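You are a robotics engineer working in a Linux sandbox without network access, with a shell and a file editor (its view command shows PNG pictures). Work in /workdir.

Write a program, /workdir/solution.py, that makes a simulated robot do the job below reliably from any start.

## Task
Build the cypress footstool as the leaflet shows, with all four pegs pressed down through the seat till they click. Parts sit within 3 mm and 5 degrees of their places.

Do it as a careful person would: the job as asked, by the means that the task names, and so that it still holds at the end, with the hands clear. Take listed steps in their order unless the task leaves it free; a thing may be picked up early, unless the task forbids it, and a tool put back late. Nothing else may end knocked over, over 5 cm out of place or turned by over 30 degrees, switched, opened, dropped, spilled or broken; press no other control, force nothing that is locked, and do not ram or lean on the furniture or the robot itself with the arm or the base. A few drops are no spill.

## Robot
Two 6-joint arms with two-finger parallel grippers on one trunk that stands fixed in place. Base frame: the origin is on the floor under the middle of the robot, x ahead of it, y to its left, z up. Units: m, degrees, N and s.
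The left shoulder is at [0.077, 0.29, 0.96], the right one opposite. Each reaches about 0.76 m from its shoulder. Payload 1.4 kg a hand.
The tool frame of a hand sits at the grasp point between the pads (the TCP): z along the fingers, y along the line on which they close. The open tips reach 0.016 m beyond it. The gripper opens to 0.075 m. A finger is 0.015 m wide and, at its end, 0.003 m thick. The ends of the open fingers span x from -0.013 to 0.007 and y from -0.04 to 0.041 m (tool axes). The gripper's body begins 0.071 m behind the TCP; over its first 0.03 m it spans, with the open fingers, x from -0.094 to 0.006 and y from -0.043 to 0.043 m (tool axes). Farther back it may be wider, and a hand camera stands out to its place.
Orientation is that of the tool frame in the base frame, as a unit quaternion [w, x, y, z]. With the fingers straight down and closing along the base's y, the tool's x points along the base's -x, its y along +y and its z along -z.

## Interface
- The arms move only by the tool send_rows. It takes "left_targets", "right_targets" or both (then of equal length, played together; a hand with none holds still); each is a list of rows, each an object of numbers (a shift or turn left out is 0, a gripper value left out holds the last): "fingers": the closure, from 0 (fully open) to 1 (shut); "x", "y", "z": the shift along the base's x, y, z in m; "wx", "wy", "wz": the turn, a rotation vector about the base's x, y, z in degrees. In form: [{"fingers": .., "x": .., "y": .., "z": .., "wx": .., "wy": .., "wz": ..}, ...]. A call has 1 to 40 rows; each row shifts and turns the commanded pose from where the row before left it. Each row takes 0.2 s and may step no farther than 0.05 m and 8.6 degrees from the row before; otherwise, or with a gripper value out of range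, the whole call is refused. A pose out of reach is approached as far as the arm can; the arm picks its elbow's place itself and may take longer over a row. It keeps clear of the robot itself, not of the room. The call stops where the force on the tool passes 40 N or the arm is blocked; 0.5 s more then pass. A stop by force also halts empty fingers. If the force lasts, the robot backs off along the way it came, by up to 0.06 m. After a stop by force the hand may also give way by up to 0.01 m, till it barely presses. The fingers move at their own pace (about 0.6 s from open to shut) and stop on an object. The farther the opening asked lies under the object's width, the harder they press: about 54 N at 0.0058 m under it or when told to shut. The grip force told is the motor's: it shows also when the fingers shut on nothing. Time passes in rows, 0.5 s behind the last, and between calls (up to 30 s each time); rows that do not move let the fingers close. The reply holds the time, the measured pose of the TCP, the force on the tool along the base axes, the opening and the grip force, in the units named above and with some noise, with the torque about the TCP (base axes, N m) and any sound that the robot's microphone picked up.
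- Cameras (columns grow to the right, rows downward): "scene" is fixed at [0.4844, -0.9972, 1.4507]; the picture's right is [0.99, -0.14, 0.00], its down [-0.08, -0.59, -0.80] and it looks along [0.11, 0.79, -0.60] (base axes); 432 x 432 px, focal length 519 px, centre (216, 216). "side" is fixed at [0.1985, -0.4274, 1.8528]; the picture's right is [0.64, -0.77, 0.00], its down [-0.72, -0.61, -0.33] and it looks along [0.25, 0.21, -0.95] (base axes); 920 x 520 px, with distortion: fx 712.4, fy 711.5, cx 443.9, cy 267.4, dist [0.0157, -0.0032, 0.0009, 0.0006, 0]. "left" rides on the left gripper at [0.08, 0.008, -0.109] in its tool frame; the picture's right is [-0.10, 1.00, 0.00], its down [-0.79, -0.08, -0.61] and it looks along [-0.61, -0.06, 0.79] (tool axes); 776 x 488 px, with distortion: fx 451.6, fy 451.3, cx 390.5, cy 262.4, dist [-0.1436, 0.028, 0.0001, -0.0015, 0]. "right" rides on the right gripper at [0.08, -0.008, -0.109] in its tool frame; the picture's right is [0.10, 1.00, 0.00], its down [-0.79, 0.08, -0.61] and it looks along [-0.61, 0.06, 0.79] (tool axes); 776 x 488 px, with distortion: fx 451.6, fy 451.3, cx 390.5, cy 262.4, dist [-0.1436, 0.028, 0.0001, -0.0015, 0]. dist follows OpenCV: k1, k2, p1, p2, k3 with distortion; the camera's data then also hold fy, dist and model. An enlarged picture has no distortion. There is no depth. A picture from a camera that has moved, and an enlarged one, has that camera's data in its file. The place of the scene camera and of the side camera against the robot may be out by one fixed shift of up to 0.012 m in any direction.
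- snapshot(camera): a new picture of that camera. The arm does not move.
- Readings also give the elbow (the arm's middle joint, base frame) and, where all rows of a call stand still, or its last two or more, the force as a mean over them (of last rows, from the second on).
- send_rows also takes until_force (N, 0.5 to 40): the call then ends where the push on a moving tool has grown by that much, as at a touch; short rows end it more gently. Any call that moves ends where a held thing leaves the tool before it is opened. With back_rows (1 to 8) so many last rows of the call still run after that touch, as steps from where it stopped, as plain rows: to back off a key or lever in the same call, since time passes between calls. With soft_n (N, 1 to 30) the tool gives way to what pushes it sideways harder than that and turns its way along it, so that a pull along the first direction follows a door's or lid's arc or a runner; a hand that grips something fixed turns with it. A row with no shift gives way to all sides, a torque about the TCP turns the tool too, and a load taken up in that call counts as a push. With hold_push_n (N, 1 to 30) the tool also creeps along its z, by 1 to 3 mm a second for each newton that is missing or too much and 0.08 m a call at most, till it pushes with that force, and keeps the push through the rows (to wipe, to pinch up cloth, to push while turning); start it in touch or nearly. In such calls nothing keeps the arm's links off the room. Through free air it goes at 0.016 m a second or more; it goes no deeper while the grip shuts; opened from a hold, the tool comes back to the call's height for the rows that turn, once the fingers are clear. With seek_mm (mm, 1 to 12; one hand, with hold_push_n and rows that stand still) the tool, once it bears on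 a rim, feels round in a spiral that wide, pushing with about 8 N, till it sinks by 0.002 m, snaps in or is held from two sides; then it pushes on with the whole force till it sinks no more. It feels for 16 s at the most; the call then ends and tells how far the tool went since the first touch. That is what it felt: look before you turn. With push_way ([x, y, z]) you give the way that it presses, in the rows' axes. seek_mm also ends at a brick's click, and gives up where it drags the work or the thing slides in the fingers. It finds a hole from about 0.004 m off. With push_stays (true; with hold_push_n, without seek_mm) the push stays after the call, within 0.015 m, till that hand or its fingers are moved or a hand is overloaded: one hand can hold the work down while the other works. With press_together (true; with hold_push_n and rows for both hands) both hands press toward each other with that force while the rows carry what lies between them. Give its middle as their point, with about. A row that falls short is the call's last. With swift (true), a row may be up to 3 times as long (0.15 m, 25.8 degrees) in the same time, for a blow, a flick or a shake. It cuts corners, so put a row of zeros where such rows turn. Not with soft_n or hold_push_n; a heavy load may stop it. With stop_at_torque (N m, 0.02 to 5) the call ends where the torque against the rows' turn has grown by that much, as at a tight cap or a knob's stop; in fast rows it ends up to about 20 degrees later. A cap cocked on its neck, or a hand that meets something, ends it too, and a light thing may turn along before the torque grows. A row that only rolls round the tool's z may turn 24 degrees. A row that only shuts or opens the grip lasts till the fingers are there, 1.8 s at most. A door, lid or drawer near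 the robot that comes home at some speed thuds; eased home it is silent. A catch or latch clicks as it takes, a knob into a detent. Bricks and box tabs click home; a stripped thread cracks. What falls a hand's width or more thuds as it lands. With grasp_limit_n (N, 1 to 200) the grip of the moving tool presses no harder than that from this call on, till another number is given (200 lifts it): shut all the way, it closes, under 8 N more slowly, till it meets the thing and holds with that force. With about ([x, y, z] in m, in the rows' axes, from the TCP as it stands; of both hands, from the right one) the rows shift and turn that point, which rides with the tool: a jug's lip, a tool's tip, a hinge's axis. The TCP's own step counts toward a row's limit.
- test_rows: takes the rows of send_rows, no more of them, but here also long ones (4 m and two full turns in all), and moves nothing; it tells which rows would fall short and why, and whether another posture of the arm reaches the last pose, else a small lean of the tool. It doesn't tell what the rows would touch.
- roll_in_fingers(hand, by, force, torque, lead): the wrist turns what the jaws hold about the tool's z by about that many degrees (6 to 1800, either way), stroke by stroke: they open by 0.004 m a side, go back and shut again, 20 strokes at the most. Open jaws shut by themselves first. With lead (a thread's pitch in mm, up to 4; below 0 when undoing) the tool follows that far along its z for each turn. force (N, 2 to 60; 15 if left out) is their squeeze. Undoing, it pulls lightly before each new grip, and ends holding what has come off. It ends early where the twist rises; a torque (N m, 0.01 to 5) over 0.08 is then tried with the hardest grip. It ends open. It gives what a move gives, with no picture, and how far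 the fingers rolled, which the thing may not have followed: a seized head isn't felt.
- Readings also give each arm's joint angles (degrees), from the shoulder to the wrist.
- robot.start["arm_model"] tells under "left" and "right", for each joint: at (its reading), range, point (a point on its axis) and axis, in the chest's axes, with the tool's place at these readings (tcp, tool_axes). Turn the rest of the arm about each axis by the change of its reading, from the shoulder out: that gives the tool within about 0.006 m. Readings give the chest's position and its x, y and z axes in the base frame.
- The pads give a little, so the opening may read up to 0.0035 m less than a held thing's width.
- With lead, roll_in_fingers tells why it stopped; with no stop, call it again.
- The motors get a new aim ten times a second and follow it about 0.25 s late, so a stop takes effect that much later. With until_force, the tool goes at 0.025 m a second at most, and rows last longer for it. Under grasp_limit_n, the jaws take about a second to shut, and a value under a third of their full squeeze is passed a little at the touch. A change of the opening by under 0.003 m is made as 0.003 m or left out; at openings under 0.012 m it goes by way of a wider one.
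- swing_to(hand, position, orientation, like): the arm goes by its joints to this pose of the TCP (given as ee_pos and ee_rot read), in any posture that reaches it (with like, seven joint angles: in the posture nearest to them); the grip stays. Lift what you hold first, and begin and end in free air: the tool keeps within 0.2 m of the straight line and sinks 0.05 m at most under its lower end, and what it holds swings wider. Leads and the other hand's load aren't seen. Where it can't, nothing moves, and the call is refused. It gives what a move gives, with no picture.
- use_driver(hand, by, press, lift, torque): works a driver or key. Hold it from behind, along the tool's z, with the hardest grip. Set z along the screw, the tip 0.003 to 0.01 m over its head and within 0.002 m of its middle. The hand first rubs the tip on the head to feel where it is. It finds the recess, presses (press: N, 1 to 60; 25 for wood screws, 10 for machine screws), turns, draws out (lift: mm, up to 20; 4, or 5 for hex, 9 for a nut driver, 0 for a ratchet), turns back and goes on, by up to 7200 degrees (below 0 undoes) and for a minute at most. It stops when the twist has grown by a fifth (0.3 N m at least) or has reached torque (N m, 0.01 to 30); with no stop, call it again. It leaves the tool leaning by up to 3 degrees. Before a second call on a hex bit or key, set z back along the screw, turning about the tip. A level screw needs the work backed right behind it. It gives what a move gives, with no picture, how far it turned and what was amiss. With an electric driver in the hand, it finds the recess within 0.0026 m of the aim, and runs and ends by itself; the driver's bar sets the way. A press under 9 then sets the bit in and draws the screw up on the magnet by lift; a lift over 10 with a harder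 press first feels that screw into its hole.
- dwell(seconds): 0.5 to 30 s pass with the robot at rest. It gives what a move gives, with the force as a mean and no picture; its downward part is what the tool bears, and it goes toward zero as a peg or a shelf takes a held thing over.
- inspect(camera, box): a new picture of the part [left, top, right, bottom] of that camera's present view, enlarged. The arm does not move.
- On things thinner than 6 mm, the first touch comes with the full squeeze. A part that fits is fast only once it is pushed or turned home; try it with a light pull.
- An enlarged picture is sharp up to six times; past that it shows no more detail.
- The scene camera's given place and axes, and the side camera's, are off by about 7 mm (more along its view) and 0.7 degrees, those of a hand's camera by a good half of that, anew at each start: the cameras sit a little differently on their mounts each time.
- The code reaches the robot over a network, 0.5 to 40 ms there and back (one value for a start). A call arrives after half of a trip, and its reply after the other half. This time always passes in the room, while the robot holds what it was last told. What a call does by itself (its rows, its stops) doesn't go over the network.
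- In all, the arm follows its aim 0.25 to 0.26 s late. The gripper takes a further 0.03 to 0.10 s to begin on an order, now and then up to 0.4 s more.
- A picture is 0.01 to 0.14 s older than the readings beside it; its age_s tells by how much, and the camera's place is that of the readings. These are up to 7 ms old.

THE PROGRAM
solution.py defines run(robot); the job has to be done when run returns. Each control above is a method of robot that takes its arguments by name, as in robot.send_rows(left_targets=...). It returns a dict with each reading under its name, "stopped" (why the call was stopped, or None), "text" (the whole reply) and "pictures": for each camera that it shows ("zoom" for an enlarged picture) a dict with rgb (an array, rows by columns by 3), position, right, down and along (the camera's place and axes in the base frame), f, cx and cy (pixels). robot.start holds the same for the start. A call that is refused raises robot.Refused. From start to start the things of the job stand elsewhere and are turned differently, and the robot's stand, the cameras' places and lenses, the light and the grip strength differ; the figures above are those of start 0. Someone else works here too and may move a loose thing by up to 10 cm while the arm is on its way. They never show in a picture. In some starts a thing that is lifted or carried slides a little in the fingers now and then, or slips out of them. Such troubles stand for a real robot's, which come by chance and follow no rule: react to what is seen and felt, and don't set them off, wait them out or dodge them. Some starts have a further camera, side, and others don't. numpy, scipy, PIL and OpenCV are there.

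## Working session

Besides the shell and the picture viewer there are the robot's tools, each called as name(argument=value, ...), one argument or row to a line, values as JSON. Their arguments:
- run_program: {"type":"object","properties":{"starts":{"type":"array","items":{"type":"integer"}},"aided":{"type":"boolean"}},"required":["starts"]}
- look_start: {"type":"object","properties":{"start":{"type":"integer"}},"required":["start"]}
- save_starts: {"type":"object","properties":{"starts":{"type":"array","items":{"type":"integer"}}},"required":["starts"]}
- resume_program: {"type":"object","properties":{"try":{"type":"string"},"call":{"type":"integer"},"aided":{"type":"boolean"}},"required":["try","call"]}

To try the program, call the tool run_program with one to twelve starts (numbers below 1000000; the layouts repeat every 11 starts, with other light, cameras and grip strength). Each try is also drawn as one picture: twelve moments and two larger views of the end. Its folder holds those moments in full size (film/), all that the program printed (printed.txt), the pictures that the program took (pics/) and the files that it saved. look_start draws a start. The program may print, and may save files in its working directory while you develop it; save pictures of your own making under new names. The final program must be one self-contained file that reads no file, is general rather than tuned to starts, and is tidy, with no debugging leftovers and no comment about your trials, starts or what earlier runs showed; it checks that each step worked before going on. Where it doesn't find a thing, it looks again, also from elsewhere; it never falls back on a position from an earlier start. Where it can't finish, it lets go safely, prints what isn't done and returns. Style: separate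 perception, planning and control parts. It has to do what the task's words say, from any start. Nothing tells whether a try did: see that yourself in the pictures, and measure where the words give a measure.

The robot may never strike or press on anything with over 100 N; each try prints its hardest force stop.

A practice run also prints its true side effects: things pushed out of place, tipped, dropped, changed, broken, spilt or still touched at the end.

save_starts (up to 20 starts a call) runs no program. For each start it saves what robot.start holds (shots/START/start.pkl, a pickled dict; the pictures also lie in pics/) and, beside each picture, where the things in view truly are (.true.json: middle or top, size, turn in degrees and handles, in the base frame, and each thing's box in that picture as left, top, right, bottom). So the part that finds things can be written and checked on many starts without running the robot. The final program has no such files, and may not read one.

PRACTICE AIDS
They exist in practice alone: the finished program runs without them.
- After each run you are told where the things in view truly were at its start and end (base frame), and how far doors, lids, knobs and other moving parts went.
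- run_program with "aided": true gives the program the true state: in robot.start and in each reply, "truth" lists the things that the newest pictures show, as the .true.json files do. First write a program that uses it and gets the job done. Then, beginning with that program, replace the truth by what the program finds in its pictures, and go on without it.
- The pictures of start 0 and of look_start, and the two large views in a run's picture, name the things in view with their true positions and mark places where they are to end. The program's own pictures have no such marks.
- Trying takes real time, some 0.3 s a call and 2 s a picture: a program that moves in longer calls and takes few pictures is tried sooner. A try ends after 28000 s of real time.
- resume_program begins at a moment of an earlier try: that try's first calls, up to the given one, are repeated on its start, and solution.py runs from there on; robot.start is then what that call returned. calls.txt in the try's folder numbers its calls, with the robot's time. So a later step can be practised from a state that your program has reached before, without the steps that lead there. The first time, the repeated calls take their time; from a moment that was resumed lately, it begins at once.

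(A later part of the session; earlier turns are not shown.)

```bash
cd /workdir && cat src/h_control.py src/i_skills.py
```

```text
# ======================================================================================
# Control, first part: moving an arm.
# ======================================================================================

ROWS_PER_CALL = 40
PUSH_STEP, BLOCKED, HARDEST_PUSH = 5.0, 20.0, 34.0  # N
HELD_UP = 0.0045  # a tool that stays this far above where it is sent rests on something


class Mishap(Exception):
    """A step did not go as planned; the job looks round and plans again."""


class Dropped(Mishap):
    def __init__(self, body):
        super().__init__(f"the {NAMES[body.shape]} slipped out of the fingers")
        self.body = body


def eased(poses, longest, widest):
    """Poses along a finely given path, one a row, setting off and arriving gently."""
    efforts = [max(step / longest, spin / widest) for step, spin in itertools.starmap(distance, zip(poses, poses[1:]))]
    done = np.r_[0, np.cumsum(efforts)]
    speeds = np.ones(math.ceil(done[-1] + 1.8))
    speeds[[1, -2]] = 0.75
    speeds[[0, -1]] = 0.35
    places = np.interp(np.cumsum(speeds) / speeds.sum() * done[-1], done, np.arange(len(poses)))
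    return [between(poses[k], poses[k + 1], place - k) for place, k in zip(places, np.minimum(places.astype(int), len(poses) - 2))]


def slowed(hand, readings):
    """All but the first of some tool poses, with more between them near a straight elbow, where the hand strays if it is hurried."""
    bends = np.radians(solve_joints(hand, np.array(readings))[:, 2]) + math.atan2(*FOREARM)
    counts = np.nan_to_num(np.abs(np.diff(1 / np.sin(bends.clip(0.25, np.pi / 2)))) / 0.1).astype(int) + 1
    return [between(first, second, (k + 1) / count) for first, second, count in zip(readings, readings[1:], counts) for k in range(count)]


class Mover:
    """Turns true poses of a tool into rows, and keeps the arm's readings up to date."""

    def __init__(self, robot):
        self.robot = robot

    def send(self, arm, readings, opening=None, origin=None, **options):
        """Plays tool poses, given as they will be read; origin is the last one played, if the tool was held off it."""
        origin = arm.reading if origin is None else origin
        readings = slowed(arm.hand, [origin, *readings])
        rows = [dict(zip(("x", "y", "z", "wx", "wy", "wz"), np.concatenate(difference(*pair)).tolist()))
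                for pair in zip([origin, *readings], readings)]
        if opening is not None:
            rows[0]["fingers"] = float(np.clip(1 - opening / FULL_OPENING, 0, 1))
        for first in range(0, len(rows), ROWS_PER_CALL):
            try:
                reply = self.robot.send_rows(**{arm.hand + "_targets": rows[first:first + ROWS_PER_CALL]}, **options)
            except self.robot.Refused as refusal:
                raise Mishap(f"a move was refused: {refusal}") from refusal
            arm.read(reply)
            if reply["stopped"]:
                break
        if arm.load is not None and ("left the tool" in (reply["stopped"] or "") or arm.opening < arm.grip.width - 0.007):
            body, arm.load = arm.load, None
            raise Dropped(body)
        if "out of reach" in reply["text"] and distance(arm.reading, readings[-1])[0] > 0.004:
            arm.failures.append(solve_joints(arm.hand, readings[-1]))
            raise Mishap(f"the {arm.hand} arm fell short of its aim")
        return reply

    def set_opening(self, arm, opening, **options):
        return self.send(arm, [arm.reading], opening, **options)

    def follow(self, arm, corners, opening=None):
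        """Goes through these joint readings in free air."""
        pace = (0.045, 8.0) if arm.load is None else (0.022, 6.5)
        readings = [reading for pair in zip([arm.joints, *corners], corners) for reading in eased(tool_pose(arm.hand, np.linspace(*pair, 25)), *pace)]
        reply = self.send(arm, readings, opening)
        if reply["stopped"] or distance(arm.reading, readings[-1])[0] > 0.02:
            raise Mishap(f"the {arm.hand} arm did not arrive: {reply['stopped']}")

    def reading_for(self, arm, tool):
        joints = arm.solve(tool)
        if joint_room(joints) < -5:
            arm.failures.append(arm.joints)
            raise Mishap(f"the {arm.hand} arm cannot reach its aim")
        return tool_pose(arm.hand, joints)

    def slide(self, arm, tools, step=0.015, **options):
        """Goes straight to a true pose, or through several; gives the reply."""
        stops, readings = [self.reading_for(arm, tool) for tool in np.reshape(tools, (-1, 4, 4))], []
        for start, goal in zip([arm.reading, *stops], stops):
            length, angle = distance(start, goal)
            count = math.ceil(max(length / step, angle / 5, 1))
            readings += [between(start, goal, (k + 1) / count) for k in range(count)]
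        return self.send(arm, readings, **options)

    def settle(self, arm, tool, within, points=np.zeros((1, 3)), tries=4):
        """Goes straight through free air, and corrects till some points of the tool are read this near to their aims.

        Gives False, and takes its push back, if the tool comes to rest on something.
        """
        lag = 0.0
        for k in range(tries):
            aim = between(arm.tool.pose, tool, 0.6 if k else 1.0)
            wary = {"until_force": BLOCKED} if arm.tool.pose[2, 3] - tool[2, 3] > 0.015 else {}
            reply = self.slide(arm, aim, **wary)
            if reply["stopped"]:
                raise Mishap(f"the {arm.hand} arm was stopped: {reply['stopped']}")
            lag += arm.tool.pose[2, 3] - aim[2, 3]
            if lag > HELD_UP:
                self.slide(arm, raised(arm.tool.pose, lag))
                return False
            if miss(arm.tool.pose, tool, points) < within:
                break
        return True

    def push_down(self, arm, tip, deepest):
        """Pushes straight down with a point of the tool, a little harder each time, till it clicks or goes no further.

        The soft joints would let the tip skid, so they are sent further by as much as they give. Tells whether it clicked.
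        """
        start, sent, idle_force = arm.tool.pose, arm.reading, arm.force[2]
        force, clicked = 0.0, False

        def loaded(force):
            joints = arm.solve(raised(start, arm.tool.pose[2, 3] - start[2, 3]))
            return tool_pose(arm.hand, joints + joint_give(arm.hand, joints, tip, -force * Z))

        def bear(force):
            wanted = loaded(force)
            rows = math.ceil(distance(sent, wanted)[0] / 0.004) + 1
            return wanted, self.send(arm, [between(sent, wanted, (k + 1) / rows) for k in range(rows)] + [wanted] * 2, origin=sent)

        skid = norm((carry(loaded(PUSH_STEP), tip) - carry(loaded(0.0), tip))[:2])
        step = PUSH_STEP * np.clip(0.002 / max(skid, 1e-6), 0.5, 1)
        for _ in range(40):
            force = min(force, max(arm.force[2] - idle_force, 0) + 0.4 * step) + step
            sent, reply = bear(force)
            home, clicked = clicked, clicked or any(sound in str(reply.get("heard")) for sound in ("click", "snap"))
            strayed = norm((carry(arm.tool.pose, tip) - carry(start, tip))[:2]) > 0.005
            if reply["stopped"]:
                return clicked
            if home or strayed or max(force, arm.force[2]) > HARDEST_PUSH or arm.tool.pose[2, 3] < start[2, 3] - deepest:
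                break
        bear(0.0)
        return clicked

    def lower(self, arm, depth, force, step=0.001):
        """Goes straight down till it meets this force; gives the reply."""
        return self.slide(arm, raised(arm.tool.pose, -depth), step, until_force=force)
# ======================================================================================
# Control, second part: what a hand does with a part.
# ======================================================================================

TOUCH = 8  # N
FIRST_SQUEEZE, FULL_SQUEEZE = 6, 200  # N; a hard grip would shoot away a peg that is caught by its bevel
ENTRY = {LEG: 0.0, RAIL: LEG_NOTCH_DEEP, SEAT: GROOVE_DEEP, PEG: PEG_STARTED}  # how far over its place a part can first touch
POISE = 0.004  # the gap under a part at the last look
DRAG_LAG = 0.015  # the seat stays this far behind the aim of the fingers that draw it
SHORTFALL = {RAIL: 0.004, SEAT: 0.0025, PEG: 0.005}  # a part that stops this far above its place has met something


def squared_to_pads(shape, in_hand, grip):
    """Where a part lies in the hand once the pads have shut on it."""
    if shape is PEG and grip.width == PEG_THICK:
        rotation = aligning(in_hand[:3, 2], in_hand[:3, 2] * [1, 0, 1])
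    else:
        normal = in_hand[:3, :3] @ grip.tool[:3, 1] if shape is not PEG else in_hand[:3, 2]
        rotation = aligning(normal, Y * np.sign(normal[1]))
    squared = pose(rotation) @ in_hand
    squared[1, 3] = inverse(grip.tool)[1, 3]
    return squared


def around(point, reach):
    return point + reach * np.vstack([np.eye(3), -np.eye(3)])


class Hands:
    def __init__(self, robot, arms, eyes):
        self.arms, self.eyes, self.mover = arms, eyes, Mover(robot)

    def other(self, arm):
        return self.arms[arm is self.arms[0]]

    def obstacles(self, arm, *without):
        bodies = [body for body in self.eyes.solids() if body is not arm.load and body not in without]
        return [(body.shape, body.pose) for body in bodies] + arm_obstacles(self.other(arm))

    def travel(self, arm, joints, opening=None):
        way = None
        if joint_room(joints) > -5:
            way = WayFinder(arm, joints, self.obstacles(arm), self.eyes.table, max(arm.opening, opening or 0)).search()
        if way is None:
            arm.failures.append(joints)
            raise Mishap(f"the {arm.hand} arm finds no free way")
        self.mover.follow(arm, way, opening)

    def park(self, arm, target, watched, busy=()):
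        """Takes an arm to where it sees a target and hides none of the watched points from the fixed cameras."""
        lines = [(camera.pose[:3, 3], point) for camera in self.eyes.fixed for point in watched]
        joints = choose_lookout(arm, target, lines, busy)
        if np.abs(joints - arm.joints).max() > 6:
            self.travel(arm, joints, FULL_OPENING)

    def make_way(self, arm, tools):
        """Parks the other arm clear of one that is to work at these poses, looking at the last of them."""
        places = np.array(tools)[:, :3, 3]
        self.park(self.other(arm), places[-1], places[-1:], arm_points(arm, np.nan_to_num(arm.solve(tools))))

    def unseen(self, arm, focus, close=None, watchers=2):
        """Looks for some bodies with a hand's own camera, and with others too if close gives points to enlarge."""
        views = [self.eyes.view(self.eyes.on_hand[arm])]
        if close is not None:
            views += self.eyes.close_views(arm, focus, close, watchers)
        return self.eyes.find_again(views, focus)

    def look(self, arm, focus, close=None, watchers=2):
        for body in self.unseen(arm, focus, close, watchers):
            raise Mishap(f"the {NAMES[body.shape]} is not where it was expected")

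    def approach(self, arm, tool, opening=None):
        """Travels to a true pose, or over it by as much as the arm's height may be in doubt there."""
        margin = 2.5 * arm.height_doubt(np.nan_to_num(arm.solve(tool))) - 0.008
        options = arm.solve([raised(tool, height) for height in np.linspace(max(margin, 0), 0, 4)])
        self.travel(arm, options[np.minimum(arm.room(options), LEAST_ROOM).argmax()], opening)

    def grasp(self, arm, body, grip):
        self.eyes.unsure(body, RELEASED)
        vantage = choose_vantage(arm, body, grip, self.obstacles(arm))
        if vantage is not None:
            self.approach(arm, vantage, grip.opening)
            self.look(arm, [body])
        self.approach(arm, grip.hover(body.pose), grip.opening)
        self.look(arm, [body], None if body.shape is PEG else body.corners, 1)
        self.mover.settle(arm, grip.hover(body.pose), 0.002)
        self.mover.settle(arm, raised(body.pose @ grip.tool, 0.005), 0.0015)
        self.look(arm, [body])
        where = body.pose
        if body.shape is PEG and not on_end(where):
            self.mover.settle(arm, raised(where @ grip.tool, 0.002), 0.0008)
            if self.mover.lower(arm, 0.008, TOUCH)["stopped"]:
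                where = raised(where, np.clip(arm.tool.pose[2, 3] - (where @ grip.tool)[2, 3] + 0.0005, -0.004, 0.004))
        else:
            self.mover.settle(arm, where @ grip.tool, 0.0008)
        self.mover.set_opening(arm, 0.0, grasp_limit_n=FIRST_SQUEEZE)
        self.mover.set_opening(arm, 0.0, grasp_limit_n=FULL_SQUEEZE)
        arm.grip = grip
        if abs(arm.opening - grip.width + 0.001) > 0.004:
            self.back_off(arm)
            raise Mishap(f"the fingers did not shut on the {NAMES[body.shape]}")
        arm.origin = body.pose
        arm.load, arm.in_hand = body, squared_to_pads(body.shape, inverse(arm.tool.pose) @ where, grip)

    def take(self, arm, body, grip):
        self.grasp(arm, body, grip)
        self.mover.settle(arm, raised(arm.tool.pose, 0.003 + (LIFT if body.floor == TABLE else RISE[body.shape])), 0.003)

    def steer(self, arm, touching, gap, within, tries=4):
        """Holds the load a gap over a pose at which it would touch. If it touches sooner, it hangs lower than it seemed to."""
        for _ in range(3):
            tool, corners = raised(touching, gap) @ inverse(arm.in_hand), carry(arm.in_hand, arm.load.shape.corners)
            if self.mover.settle(arm, tool, within, corners, tries):
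                return
            arm.in_hand = inverse(arm.tool.pose) @ raised(arm.load.pose, min(touching[2, 3] - arm.load.pose[2, 3], -0.001))
        raise Mishap(f"the {NAMES[arm.load.shape]} is caught on something")

    def line_up(self, arm, entry, focus, close):
        """Poises the load over the pose that entry gives, looking and correcting till it is seen there."""
        for _ in range(4):
            self.steer(arm, entry(), POISE, 0.001)
            self.eyes.unsure(arm.load, SURVEYED)
            self.look(arm, focus, close)
            if miss(arm.load.pose, raised(entry(), POISE), arm.load.shape.corners) < 0.002:
                return
        raise Mishap(f"the {NAMES[arm.load.shape]} could not be lined up")

    def set_down(self, arm, goal, beyond=0.004):
        """Lowers the load till it rests; gives the height that it then has over its goal."""
        drop = arm.load.pose[2, 3] - goal[2, 3]
        stopped = drop > 0.008 and self.mover.lower(arm, drop - 0.004, TOUCH, 0.002)["stopped"]
        if not stopped and arm.force[2] < TOUCH:
            self.mover.lower(arm, arm.load.pose[2, 3] - goal[2, 3] + beyond, TOUCH)
        return arm.load.pose[2, 3] - goal[2, 3]

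    def back_off(self, arm):
        self.mover.set_opening(arm, arm.grip.opening)
        self.mover.settle(arm, arm.tool.pose @ shift(z=-arm.grip.back_off), 0.005)

    def let_go(self, arm, goal):
        body, arm.load = arm.load, None
        body.floor = TABLE if on_table(body.shape, goal) else None
        if body.floor is not None:
            body.pose = levelled(body.shape, body.pose)
        self.eyes.unsure(body, RELEASED)
        self.back_off(arm)

    def set_free(self, arm):
        """Sets whatever a hand holds on what lies under it, and lets go."""
        if arm.load is not None:
            self.mover.lower(arm, arm.load.corners[:, 2].min() - TABLE + 0.005, TOUCH, 0.004)
            self.let_go(arm, arm.load.pose)

    def withdraw(self, arm):
        """Lifts an empty hand away from the table, where things may no longer be as they were known."""
        if arm.load is None:
            goal = choose_retreat(arm, self.obstacles(arm))
            if goal[2, 3] > arm.tool.pose[2, 3] + 0.01:
                self.mover.slide(arm, goal)

    def bring(self, arm, wanted):
        self.approach(arm, wanted @ inverse(arm.in_hand))
        self.eyes.unsure(arm.load, RELEASED)

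    def put_down(self, arm, goal):
        body = arm.load
        self.bring(arm, raised(goal, LIFT))
        if not self.unseen(arm, [body], np.vstack([body.corners, carry(goal, body.shape.corners)]), 1):
            self.steer(arm, goal, POISE, 0.0015)
        self.set_down(arm, goal, 0.01)
        self.let_go(arm, goal)
        self.look(arm, [body])

    def fit_in(self, arm, aim, built):
        """Puts the load into the stool, at the pose that aim gives."""
        body = arm.load
        self.bring(arm, raised(aim(), RISE[body.shape]))
        if body.shape is PEG:
            focus, close = [body, built[-1]], around(aim()[:3, 3], 0.055)
        else:
            focus = [body, *built[:2]]
            close = np.vstack([carry(aim(), body.shape.corners), *(part.corners for part in focus)])
        self.look(arm, focus, close)

        def entry():
            return raised(aim(), ENTRY[body.shape])

        for _ in range(3):
            self.line_up(arm, entry, focus, close)
            if body.shape is LEG:
                self.steer(arm, entry(), 0.001, 0.0006, 12)
                break
            self.steer(arm, entry(), POISE - 0.001, 0.0007, 10)
            if self.set_down(arm, aim(), 0.0 if body.shape is PEG else 0.004) < SHORTFALL[body.shape]:
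                break
            self.mover.settle(arm, raised(arm.tool.pose, entry()[2, 3] + POISE - body.pose[2, 3]), 0.003)
        else:
            raise Mishap(f"the {NAMES[body.shape]} does not go in")
        self.let_go(arm, aim())
        for part in built:
            self.eyes.unsure(part, SURVEYED)
        if body.shape is PEG:
            body.pose = raised(aim(), PEG_STARTED - PEG_LOOSE)
        elif body.shape is SEAT:
            body.floor = aim()[2, 3]
        self.look(arm, focus, close)

    def press(self, move, hole, stool):
        """Presses a peg home; tells whether it clicked."""
        arm, peg = move.arm, move.body
        rise = PEG_LONG - peg_depth(peg, hole())
        close = around(hole()[:3, 3], 0.055)

        def over_peg(height):
            return pose(move.rotation, carry(hole(), Z * (rise + height)) - move.rotation @ move.tip)

        self.approach(arm, over_peg(0.018), 0.0)
        self.look(arm, [stool])
        self.mover.settle(arm, over_peg(0.005), 0.001)
        self.look(arm, [stool])
        self.mover.settle(arm, over_peg(0.003), 0.0008)
        clicked = self.mover.push_down(arm, move.tip, rise + 0.014)
        self.mover.settle(arm, over_peg(0.018), 0.005)
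        self.eyes.unsure(stool, RELEASED)
        if not clicked:
            self.eyes.unsure(peg, FRESH)
            self.look(arm, [stool, peg], close)
        return clicked

    def shove(self, move):
        """Slides the stool over the table by its seat, which would come off the pegs if it were lifted."""
        arm, stool = move.arm, move.body
        riders = {peg: inverse(stool.pose) @ peg.pose for peg in self.eyes.all(PEG) if peg.floor != TABLE}
        self.grasp(arm, stool, move.grip)
        ends = [shift(*DRAG_LAG * unit((goal - start)[:3, 3])) @ goal for start, goal in zip([stool.pose, *move.goals], move.goals)]
        self.mover.slide(arm, raised(ends + move.goals[-1:], 0.002) @ inverse(arm.in_hand), 0.005, until_force=BLOCKED)
        self.mover.lower(arm, 0.005, TOUCH)
        self.let_go(arm, move.goals[-1])
        self.eyes.unsure(stool, FRESH)
        self.look(arm, [stool], stool.corners)
        for peg, place in riders.items():
            peg.pose = stool.pose @ place
            self.eyes.unsure(peg, FRESH)
            self.look(arm, [stool, peg], around(peg.middle, 0.055))

    def drag(self, move):
        arm, seat = move.arm, move.body
        self.eyes.unsure(seat, RELEASED)
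        self.approach(arm, raised(seat.pose @ move.hook, 0.035), 0.0)
        self.look(arm, [seat])
        self.mover.settle(arm, raised(seat.pose @ move.hook, 0.016), 0.0015)
        self.look(arm, [seat])
        self.mover.settle(arm, seat.pose @ move.hook, 0.0015)
        pull = seat.pose[:3, :3] @ move.pull
        self.mover.slide(arm, shift(*pull + DRAG_LAG * unit(pull)) @ arm.tool.pose, 0.008)
        self.mover.settle(arm, shift(*-0.005 * unit(pull)) @ arm.tool.pose, 0.003)
        self.mover.settle(arm, raised(arm.tool.pose, 0.035), 0.005)
        seat.pose = move.goal
        self.eyes.unsure(seat, FRESH)
        self.look(arm, [seat])
```

```bash
cd /workdir && cat src/j_job.py src/g3_stool.py src/z_main.py dev/debug.py
```

```text
# ======================================================================================
# The job.
# ======================================================================================

MOST_STEPS, MOST_TROUBLES = 70, 16
TABLE_POINTS = np.array([(x, y, TABLE) for x in (0.35, 0.5, 0.65) for y in (-0.4, -0.2, 0, 0.2, 0.4)])


class Stuck(Exception):
    """The job cannot be finished."""


class Job:
    def __init__(self, robot):
        self.robot = robot
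        self.arms = [Arm(hand, robot.start) for hand in SIDES]
        self.eyes = Eyes(robot, self.arms)
        self.hands = Hands(robot, self.arms, self.eyes)
        self.planner = self.progress = None
        self.working = None  # the arm that is making a move
        self.unsettled = True  # whether the table must be surveyed before the next step
        self.last_places = []  # where things were last known to be that have gone missing
        self.troubles = self.dead_ends = self.searches = 0

    def run(self):
        for _ in range(MOST_STEPS):
            try:
                if not self.step():
                    return
                self.dead_ends = 0
            except (Mishap, NoPlan) as trouble:
                self.note(trouble)

    def note(self, trouble):
        print(f"Looking again: {trouble}.")
        self.unsettled = True
        self.troubles += 1
        if isinstance(trouble, Dropped):
            self.last_places.append(trouble.body.middle)
            self.eyes.bodies.remove(trouble.body)
        elif isinstance(trouble, NoPlan):
            self.dead_ends += 1
            if self.progress and self.progress.stool is None and len(self.progress.built) < 3:
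                self.progress = None
        elif self.working is not None:
            self.working.failures.append(self.working.joints)
        if self.troubles > MOST_TROUBLES or self.dead_ends > 2:
            raise Stuck(str(trouble))

    def step(self):
        """Makes the next move; False if none is left."""
        surveyed, self.working = self.unsettled, None
        if self.unsettled:
            self.recover()
        self.review()
        progress = self.progress
        if len(progress.pressed) == len(HOLE_PLACES):
            return False
        number, peg = next(iter(progress.filling(self.eyes.all(PEG)).items()), (None, None))
        if peg and not progress.is_barred(number, peg):
            self.press(number, peg)
            return True
        progress.balked = None
        move = self.planner.jiggle(self.layout(), progress.stool) if peg else self.next_move()
        self.hands.make_way(move.arm, move.tools())
        if not surveyed:
            self.glance(self.hands.other(move.arm))
        self.working = move.arm
        {Move: self.transfer, Drag: self.hands.drag, Shove: self.hands.shove}[type(move)](move)
        return True

    def transfer(self, move):
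        progress, arm, body = self.progress, move.arm, move.body
        self.hands.take(arm, body, move.grip)
        built = [progress.stool] if progress.stool else list(progress.built)
        if move.place is None or not built:
            self.hands.put_down(arm, move.goal)
        else:
            in_stool = inverse(progress.site) @ move.goal
            progress.attempts[body] = progress.attempts.get(body, 0) + 1
            self.hands.fit_in(arm, lambda: progress.frame(body.shape) @ in_stool, built)

    def layout(self):
        return {body: body.pose for body in self.eyes.solids()}

    def review(self):
        """Works out how far the stool has come, choosing its place first if it has none."""
        eyes = self.eyes
        if self.progress is None or self.progress.is_void(eyes.bodies):
            parts = eyes.all(LEG), *eyes.all(RAIL), *eyes.all(SEAT), eyes.all(PEG)
            self.progress = Progress(*self.planner.choose_site(self.layout(), parts))
        progress = self.progress
        if STOOL not in eyes.kit:
            progress.review(eyes.bodies)
            if len(progress.built) < 4:
                return
            for body in progress.built:
                eyes.retire(body)
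            eyes.kit[STOOL] = 1
            eyes.add(Body(STOOL, levelled(STOOL, body.pose @ inverse(SEAT_PLACE))), SURVEYED)
        progress.stool, = eyes.all(STOOL)
        progress.site = progress.frame(PEG)

    def next_move(self):
        progress = self.progress
        steps = progress.steps(self.eyes.bodies)
        if not steps:
            raise NoPlan("a peg is missing")
        for peg in self.eyes.all(PEG):
            if on_end(peg.pose):
                peg.pose = self.planner.handiest_turn(self.layout(), peg)
        try:
            return next(self.planner.plan(self.layout(), progress.site, steps))
        except NoPlan:
            if len(progress.pressed) < 2:
                raise
            turned = inverse(progress.stool.pose) @ progress.site
            return self.planner.uncover(self.layout(), progress.stool, Step(steps[0].body, [turned @ place for place in steps[0].places]))

    def press(self, number, peg):
        progress = self.progress
        move = self.planner.plan_press(self.layout(), peg, progress.holes()[number])
        self.hands.make_way(move.arm, [pose(move.rotation, peg.middle)])
        self.working = move.arm
        if not self.hands.press(move, lambda: progress.holes()[number], progress.stool):
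            progress.balked = number
            raise Mishap("a peg did not click")
        progress.pressed.add(number)
        self.eyes.retire(peg)

    def trusted(self):
        """The boards that the one on top of them vouches for."""
        built = list(self.progress.built) if self.progress else []
        return built[:2] if len(built) > 2 and built[2] in self.eyes.bodies else []

    def glance(self, idle_arm):
        """Checks that nothing has been moved since the last step."""
        views = [self.eyes.view(camera) for camera in (self.eyes.fixed[0], self.eyes.on_hand[idle_arm])]
        for body in self.eyes.misplaced(views, self.trusted()):
            raise Mishap(f"the {NAMES[body.shape]} is not where it was")

    def recover(self):
        """Clears the hands away, finds where everything is, and puts back what a hand still holds."""
        for arm in self.arms:
            self.hands.withdraw(arm)
        self.survey()
        for arm in self.arms:
            if arm.load is not None:
                self.hands.put_down(arm, self.planner.way_back(self.layout(), arm))
        if set(self.eyes.missing()) - {BLOCK}:
            self.search()
        for shape in set(self.eyes.missing()) - {BLOCK, PEG}:
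            raise NoPlan(f"the {NAMES[shape]} is not to be seen")
        self.planner = Planner(self.arms, self.eyes.table)
        self.unsettled = False

    def survey(self):
        eyes = self.eyes
        for arm in self.arms:
            if arm.load is None:
                self.rest(arm)
        views = [eyes.view(camera) for camera in eyes.fixed]
        for camera in eyes.on_hand.values():
            picture = eyes.picture(camera)
            if eyes.table is None:
                camera.calibrate([picture, self.robot.start["pictures"][camera.name]])
            views.append(eyes.view(camera, picture))
        known = list(eyes.bodies)
        for body in known:
            eyes.unsure(body, SURVEYED)
        eyes.take_stock(views, self.trusted() + [arm.load for arm in self.arms])
        self.last_places += [body.middle for body in known if body not in eyes.bodies]

    def search(self):
        """Takes a hand's camera over the table, and down beside the stool, till nothing is missing."""
        eyes = self.eyes
        self.searches += 1
        targets = [(np.r_[place[:2], TABLE], False) for place in self.last_places[::-1][:2]]
        if self.searches <= 3:
            targets += [(point, False) for point in TABLE_POINTS if point[0] != 0.5]
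            targets += [(stool.pose[:3, 3], True) for stool in eyes.all(STOOL)]
        for target, low in targets:
            for arm in sorted(self.arms, key=lambda arm: -SIDES[arm.hand] * target[1]):
                self.hands.park(self.hands.other(arm), target, [target], [target])
                joints = choose_viewpoint(arm, target, self.hands.obstacles(arm), low)
                if joints is not None:
                    self.hands.travel(arm, joints)
                    eyes.take_stock([eyes.view(eyes.on_hand[arm])], eyes.bodies[:])
                    if not set(eyes.missing()) - {BLOCK}:
                        return
                    if not low:
                        break

    def leave(self):
        """Lets go of whatever is held, and takes the hands away."""
        for arm in self.arms:
            for action in (self.hands.set_free, self.hands.withdraw, self.rest):
                try:
                    action(arm)
                except Mishap as trouble:
                    print(f"While clearing away: {trouble}.")

    def rest(self, arm):
        self.hands.park(arm, np.array([0.47, SIDES[arm.hand] * 0.2, TABLE]), TABLE_POINTS + 0.02 * Z)

    def report(self):
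        progress = self.progress
        boards = 0 if progress is None else 4 if progress.stool else len(progress.built)
        pegs = len(progress.pressed) if progress else 0
        undone = ["the first leg", "the second leg", "the rail", "the seat"][boards:] + [f"{4 - pegs} of the 4 pegs"] * (pegs < 4)
        print("Not done: " + ", ".join(undone) + "." if undone else "The stool is built, and all four pegs have clicked home.")
# ======================================================================================
# Planning, third part: how far the stool has come.
# ======================================================================================

SEAT_FIT = 0.0013  # how far the holes of the seat may be from those of the legs
LENIENCY = (1.0, 1.0, 1.25, 1.5, 1.75)  # by the number of times that a board has been put in


def laid_over(start, points, targets):
    """The upright pose near start that brings points (in its frame) nearest to their targets."""
    points = carry(start, points)
    here, there = points - points.mean(0), targets - targets.mean(0)
    yaw = heading([(here * there)[:, :2].sum(), np.cross(here, there)[:, 2].sum()])
    return upright(*targets.mean(0)[:2], 0, yaw) @ shift(*-points.mean(0)[:2]) @ start


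def peg_depth(peg, hole):
    """How far a peg's lower end is down a hole; None if it does not stand in it."""
    local = inverse(hole) @ peg.pose
    depth = PEG_LONG / 2 - local[2, 3]
    return depth if abs(local[2, 2]) > 0.93 and norm(local[:2, 3]) < 0.005 and -0.001 < depth < 0.05 else None


class Progress:
    """Where the stool is built, and what is in it so far."""

    def __init__(self, site, order):
        self.site, self.order = site, order
        self.built = {}  # the boards that are in, with their places
        self.attempts = {}  # how often each body has been put in
        self.stool = None  # the four boards as one body, once they are all in
        self.pressed = set()  # the numbers of the holes whose pegs are home
        self.balked = None  # the number of the hole whose peg has just failed to click

    def is_void(self, bodies):
        """Whether the legs for which this site was chosen have been lost from sight before one of them stood on it."""
        return self.stool is None and not any(leg in bodies for leg in self.built) and any(leg not in bodies for leg, _ in self.order)

    def frame(self, shape):
        """The stool's frame as it matters to the next part of this shape."""
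        if self.stool is not None:
            return facing_like(self.stool.pose, self.site)
        poses, places = [facing_like(body.pose, self.site) for body in self.built][:2], list(self.built.values())[:2]
        if len(poses) < 2:
            return levelled(LEG, poses[0]) @ inverse(places[0]) if poses else self.site
        half_span = 0.01 if shape is RAIL else HOLE_SPAN / 2
        marks = np.array([(0, side * half_span, LEG_HIGH) for side in (-1, 1)])
        return laid_over(self.site, *(np.vstack([carry(where, marks) for where in frames]) for frames in (places, poses)))

    def review(self, bodies):
        """Finds which boards are in their places."""
        legs = [(body, place) for body in [*self.built, *bodies] for place in LEG_PLACES
                if body in bodies and body.shape is LEG and is_at(body.pose, self.site @ place, 0.012, 5) and body.pose[2, 2] > 0.999]
        self.built = dict(legs[:1])
        bridged = any(body.shape is RAIL and body.middle[2] > TABLE + 0.09 and body.pose[2, 2] > 0.9 for body in bodies)
        for shape in (LEG, RAIL, SEAT) if legs else ():
            step = self._next_board(bodies, shape)
            if not step or not self._fits(step.body, self.frame(shape) @ step.places[0], bridged):
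                break
            self.built[step.body] = step.places[0]
        self.site = levelled(STOOL, self.frame(SEAT))

    def _fits(self, body, wanted, bridged):
        leniency = LENIENCY[min(self.attempts.get(body, 0), len(LENIENCY) - 1)]
        if body.shape is SEAT:
            return miss(facing_like(body.pose, wanted), wanted, seat_holes()) < SEAT_FIT * leniency
        metres, degrees = LEG_FIT if body.shape is LEG and not bridged else PART_FIT
        return is_at(body.pose, wanted, min(metres * leniency, PART_FIT[0]), min(degrees * leniency, PART_FIT[1]))

    def _next_board(self, bodies, shape):
        places = {LEG: [place for place in LEG_PLACES if not any(place is used for used in self.built.values())],
                  RAIL: [RAIL_PLACE], SEAT: [SEAT_PLACE]}[shape]
        return next((Step(body, places) for body in bodies if body.shape is shape and body not in self.built), None)

    def holes(self):
        return [self.frame(PEG) @ place for place in HOLE_PLACES]

    def filling(self, pegs):
        """Which loose peg stands in which hole, by the hole's number."""
        return {k: peg for k, hole in enumerate(self.holes()) for peg in pegs if k not in self.pressed and peg_depth(peg, hole) is not None}

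    def is_barred(self, number, peg):
        """Whether a peg that would not click stands on top of a leg that can still slide along its groove."""
        pinned = any(k // 2 == number // 2 for k in self.pressed)
        return self.balked == number and not pinned and peg_depth(peg, self.holes()[number]) < PEG_LOOSE - 0.001

    def steps(self, bodies):
        """What is still to be put in, in the leaflet's order."""
        free = [place for k, place in enumerate(HOLE_PLACES) if k not in self.pressed]
        pegs = [Step(body, free) for body in bodies if body.shape is PEG]
        if self.stool is not None:
            return pegs
        legs = [Step(leg, [place]) for leg, place in self.order] if not self.built else [self._next_board(bodies, LEG)]
        return [step for step in legs + [self._next_board(bodies, shape) for shape in (RAIL, SEAT)] if step] + pegs
def run(robot):
    job = Job(robot)
    try:
        job.run()
    except Stuck as reason:
        print(f"Giving up: {reason}.")
    job.leave()
    job.report()
# ---- development harness: logs, checkpoints; never part of the final program
import pickle, io, os, time, traceback
SHARED = dict(LEG=LEG, RAIL=RAIL, SEAT=SEAT, BLOCK=BLOCK, PEG=PEG, STOOL=STOOL)
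PLACES = LEG_PLACES + HOLE_PLACES + [RAIL_PLACE, SEAT_PLACE]
class Dbg: call = 0; job = None; log = None; truth = None; clock = 0; shot = {}
def say(*a):
    if Dbg.log: print(*a, file=Dbg.log, flush=True)
    else: print(*a)
def f_(v, k=1, d=1): return '[' + ' '.join('%.*f' % (d, x * k) for x in v) + ']'
def fp(T): return '%s y%.1f t%.1f' % (f_(T[:3, 3], 1000), yaw_of(T), angle_between(T[:3, 2], Z))
def plain(o, memo):
    """Object graph -> plain data, so that it loads under changed code."""
    if isinstance(o, Spy): return ('robot',)
    for k, v in SHARED.items():
        if o is v: return ('shape', k)
    for k, v in enumerate(PLACES):
        if o is v: return ('place', k)
    if isinstance(o, Planner): return ('planner',)
    if isinstance(o, (list, set, tuple)): return (type(o).__name__, [plain(x, memo) for x in o])
    if isinstance(o, dict): return ('dict', [(plain(k, memo), plain(v, memo)) for k, v in o.items()])
    if globals().get(type(o).__name__) is type(o) and hasattr(o, '__dict__'):
        if id(o) in memo: return ('ref', id(o))
        memo[id(o)] = o
        return ('obj', id(o), type(o).__name__, [(k, plain(v, memo)) for k, v in vars(o).items()])
    return ('val', o)
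def unplain(p, robot, memo):
    k = p[0]
    if k == 'robot': return robot
    if k == 'shape': return SHARED[p[1]]
    if k == 'place': return PLACES[p[1]]
    if k == 'planner': return None
    if k in ('list', 'set', 'tuple'): return {'list': list, 'set': set, 'tuple': tuple}[k](unplain(x, robot, memo) for x in p[1])
    if k == 'dict': return {unplain(a, robot, memo): unplain(b, robot, memo) for a, b in p[1]}
    if k == 'ref': return memo[p[1]]
    if k == 'obj':
        o = memo[p[1]] = object.__new__(globals()[p[2]])
        for name, v in p[3]: setattr(o, name, unplain(v, robot, memo))
        return o
    return p[1]
def save_state(name, extra=None):
    os.makedirs('ck', exist_ok=True)
    pickle.dump(plain((Dbg.job, extra), {}), open('ck/%s.pkl' % name, 'wb'))
def load_state(path, robot):
    job, extra = unplain(pickle.load(open(path, 'rb')), robot, {})
    for a in job.arms:
        if not hasattr(a, 'failures'): a.failures = a.barred
    if not hasattr(job, 'working'): job.working = None
    if not hasattr(job.eyes, 'weeded'): job.eyes.weeded = []
    if job.progress and not hasattr(job.progress, 'attempts'): job.progress.attempts = {}
    if job.progress and not hasattr(job.progress, 'balked'): job.progress.balked = globals().get('BALKED')
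    if job.eyes.leaflet: job.eyes.leaflet.shape.__class__ = Leaflet
    if job.eyes.table is not None: job.planner = Planner(job.arms, job.eyes.table)
    return job, extra
class Spy:
    def __init__(s, robot): s._r = robot; s.start = robot.start; s.Refused = robot.Refused
    def __getattr__(s, name):
        def call(**kw):
            r = getattr(s._r, name)(**kw); Dbg.call += 1; Dbg.clock = r.get('clock', Dbg.clock)
            if 'truth' in r and r['pictures']: Dbg.truth = r['truth']
            for p in r['pictures'].values(): p['call'] = Dbg.call
            if name in ('snapshot', 'inspect'): return r
            hand = next((h for h in SIDES if h + '_targets' in kw), None); line = '%d %.0fs %s' % (Dbg.call, Dbg.clock, name)
            if hand:
                rows = kw[hand + '_targets']; tot = np.array([[w.get(k, 0) for k in ('x', 'y', 'z', 'wx', 'wy', 'wz')] for w in rows]).sum(0)
                arm = next(a for a in Dbg.job.arms if a.hand == hand); now = np.array(r[hand + '_ee_pos'])
                line = '%d %.0fs %s n%d cmd%s %.1fd got%s F%s w%.1f g%.0f %s' % (Dbg.call, Dbg.clock, hand[0], len(rows), f_(tot[:3], 1000), norm(tot[3:]), f_(now - arm.reading[:3, 3], 1000),
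                        f_(r[hand + '_contact_force'], 1, 0), r[hand + '_width'] * 1000, r[hand + '_finger_force'], {k: v for k, v in kw.items() if 'targets' not in k} or '')
            known = ('clock', 'left_', 'right_', 'chest ', 'truth', 'left joints', 'right joints')
            more = [l for l in r['text'].splitlines() if not l.startswith(known + ('stopped',))]
            say('  ', line, 'STOP ' + str(r['stopped']).replace('the force on the tool changed by as much as was asked; the commanded pose now lies on the row\'s line, as far along as the tool got', 'touch')[8:] if r['stopped'] else '', ' | '.join(more)[:300], [k for k in r if not k.startswith(known) and k not in ('stopped', 'text', 'pictures')] or '')
            return r
        return call
def truth_error(body):
    best = None
    for t in Dbg.truth or []:
        if NAMES[body.shape] in t['name']:
            d = body.middle - t['centre']
            if best is None or norm(d) < norm(best[0]): best = d, t
    return best
_view, _track = Eyes.view, Eyes.track
def view(self, camera, picture=None):
    picture = picture or self.picture(camera); v = _view(self, camera, picture); v.call = picture.get('call'); return v
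def track(self, views, focus=(), *more, **kw):
    if Dbg.log: save_state('look%d' % Dbg.call, ([(v.camera, v.call) for v in views], list(focus), more, kw))
    before = {b: b.pose for b in self.bodies}; tools = [a.tool.pose for a in self.arms]; sig = {a: np.sqrt(np.diag(a.tool_doubt())[:3]) for a in self.arms}; t0 = time.process_time()
    out = _track(self, views, focus, *more, **kw)
    text = []
    for b, sup in out.items():
        share, n = sup.share, sup.counts.sum()
        if b not in focus and share > 0.7: continue
        d, a = difference(before[b], b.pose)
        text.append('%s%s %.2f/%d' % (NAMES[b.shape][0].upper() if b in focus else NAMES[b.shape][0], '*' * any(x.load is b for x in self.arms), share, n) + ('!' if b in focus and share >= SEEN and not sup.is_firm else '') + (' d%s %.1f' % (f_(d, 1000), norm(a)) if b in focus and len(focus) < 4 and norm(d) > 3e-4 else ''))
    say(' look', Dbg.call, ''.join(v.camera.name[0] if v.camera.arm else v.camera.name[1] for v in views), '%.1fs' % (time.process_time() - t0), ' '.join(text), 'tool',
        *['%s%s %.1f s%s' % (a.hand[0], f_(difference(t, a.tool.pose)[0], 1000), distance(t, a.tool.pose)[1], f_(sig[a], 1000, 0)) for a, t in zip(self.arms, tools) if distance(t, a.tool.pose)[0] > 5e-4])
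    return out
Eyes.view, Eyes.track = view, track
def traced(cls, name, describe=lambda *a, **k: ''):
    inner = getattr(cls, name)
    def outer(self, *a, **k):
        say(name, *[x.hand if isinstance(x, Arm) else NAMES[x.shape] + ' ' + fp(x.pose) if isinstance(x, Body) else '' for x in a], describe(self, *a, **k))
        return inner(self, *a, **k)
    setattr(cls, name, outer)
for _n in ('park', 'take', 'let_go', 'put_down', 'fit_in', 'press', 'drag', 'shove', 'withdraw'):
    if hasattr(Hands, _n): traced(Hands, _n)
for _n in ('survey', 'search'): traced(Job, _n)
_step, _review, _note = Job.step, Job.review, Job.note
def step(self):
    save_state('move%d' % Dbg.call); s = self.progress
    say('== step at call', Dbg.call, '%.0fs' % Dbg.clock, time.strftime('%H:%M:%S'))
    if Dbg.call >= globals().get('LAST_CALL', 1e9) or (s and len(s.built) >= globals().get('LAST_BUILT', 9)): raise SystemExit
    return _step(self)
def review(self):
    try: _review(self)
    finally:
        s = self.progress
        if s:
            back = inverse(s.site); near = [(b, p) for b in self.eyes.bodies + [b for b in s.built if b not in self.eyes.bodies and not s.pressed] for sh, p in [(LEG, LEG_PLACES[0]), (LEG, LEG_PLACES[1]), (RAIL, RAIL_PLACE), (SEAT, SEAT_PLACE)] if b.shape is sh and norm(b.pose[:3, 3] - (s.site @ p)[:3, 3]) < 0.02]
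            say('= site', fp(s.site), 'built', len(s.built), *[NAMES[b.shape] + fp(inverse(p) @ back @ facing_like(b.pose, s.site)) for b, p in near], {k: round(float(peg_depth(p, s.holes()[k])) * 1000, 1) for k, p in s.filling(self.eyes.all(PEG)).items()} or '', s.pressed or '', [NAMES[m] for m in self.eyes.missing()] or '')
def note(self, trouble):
    say('!! TROUBLE at', Dbg.call, trouble, '<', *[f.name for f in traceback.extract_tb(trouble.__traceback__)[2:] if f.name not in ('outer', 'step')])
    if self.troubles >= globals().get('LAST_TROUBLE', 99): raise SystemExit
    _note(self, trouble)
Job.step, Job.review, Job.note = step, review, note
_init = Job.__init__
def init(self, robot): Dbg.job = self; _init(self, robot)
Job.__init__ = init
_run = run
def run(robot):
    Dbg.log = open('log.txt', 'w'); spy = Spy(robot); Dbg.call = 0
    try:
        if 'RESUME' in globals():
            Dbg.call = int(RESUME.rstrip('.pkl').split('move')[-1]); job, _ = load_state(RESUME, spy); Dbg.job = job
            globals().get('resumed', lambda job: None)(job); Job.__new__ = lambda cls, robot: job; Job.__init__ = lambda *a: None; _run(spy)
        else: _run(spy)
    except SystemExit: pass
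    except Exception:
        say(traceback.format_exc()); print(traceback.format_exc()[-400:])
    print('calls', Dbg.call, 'clock', Dbg.clock)
```

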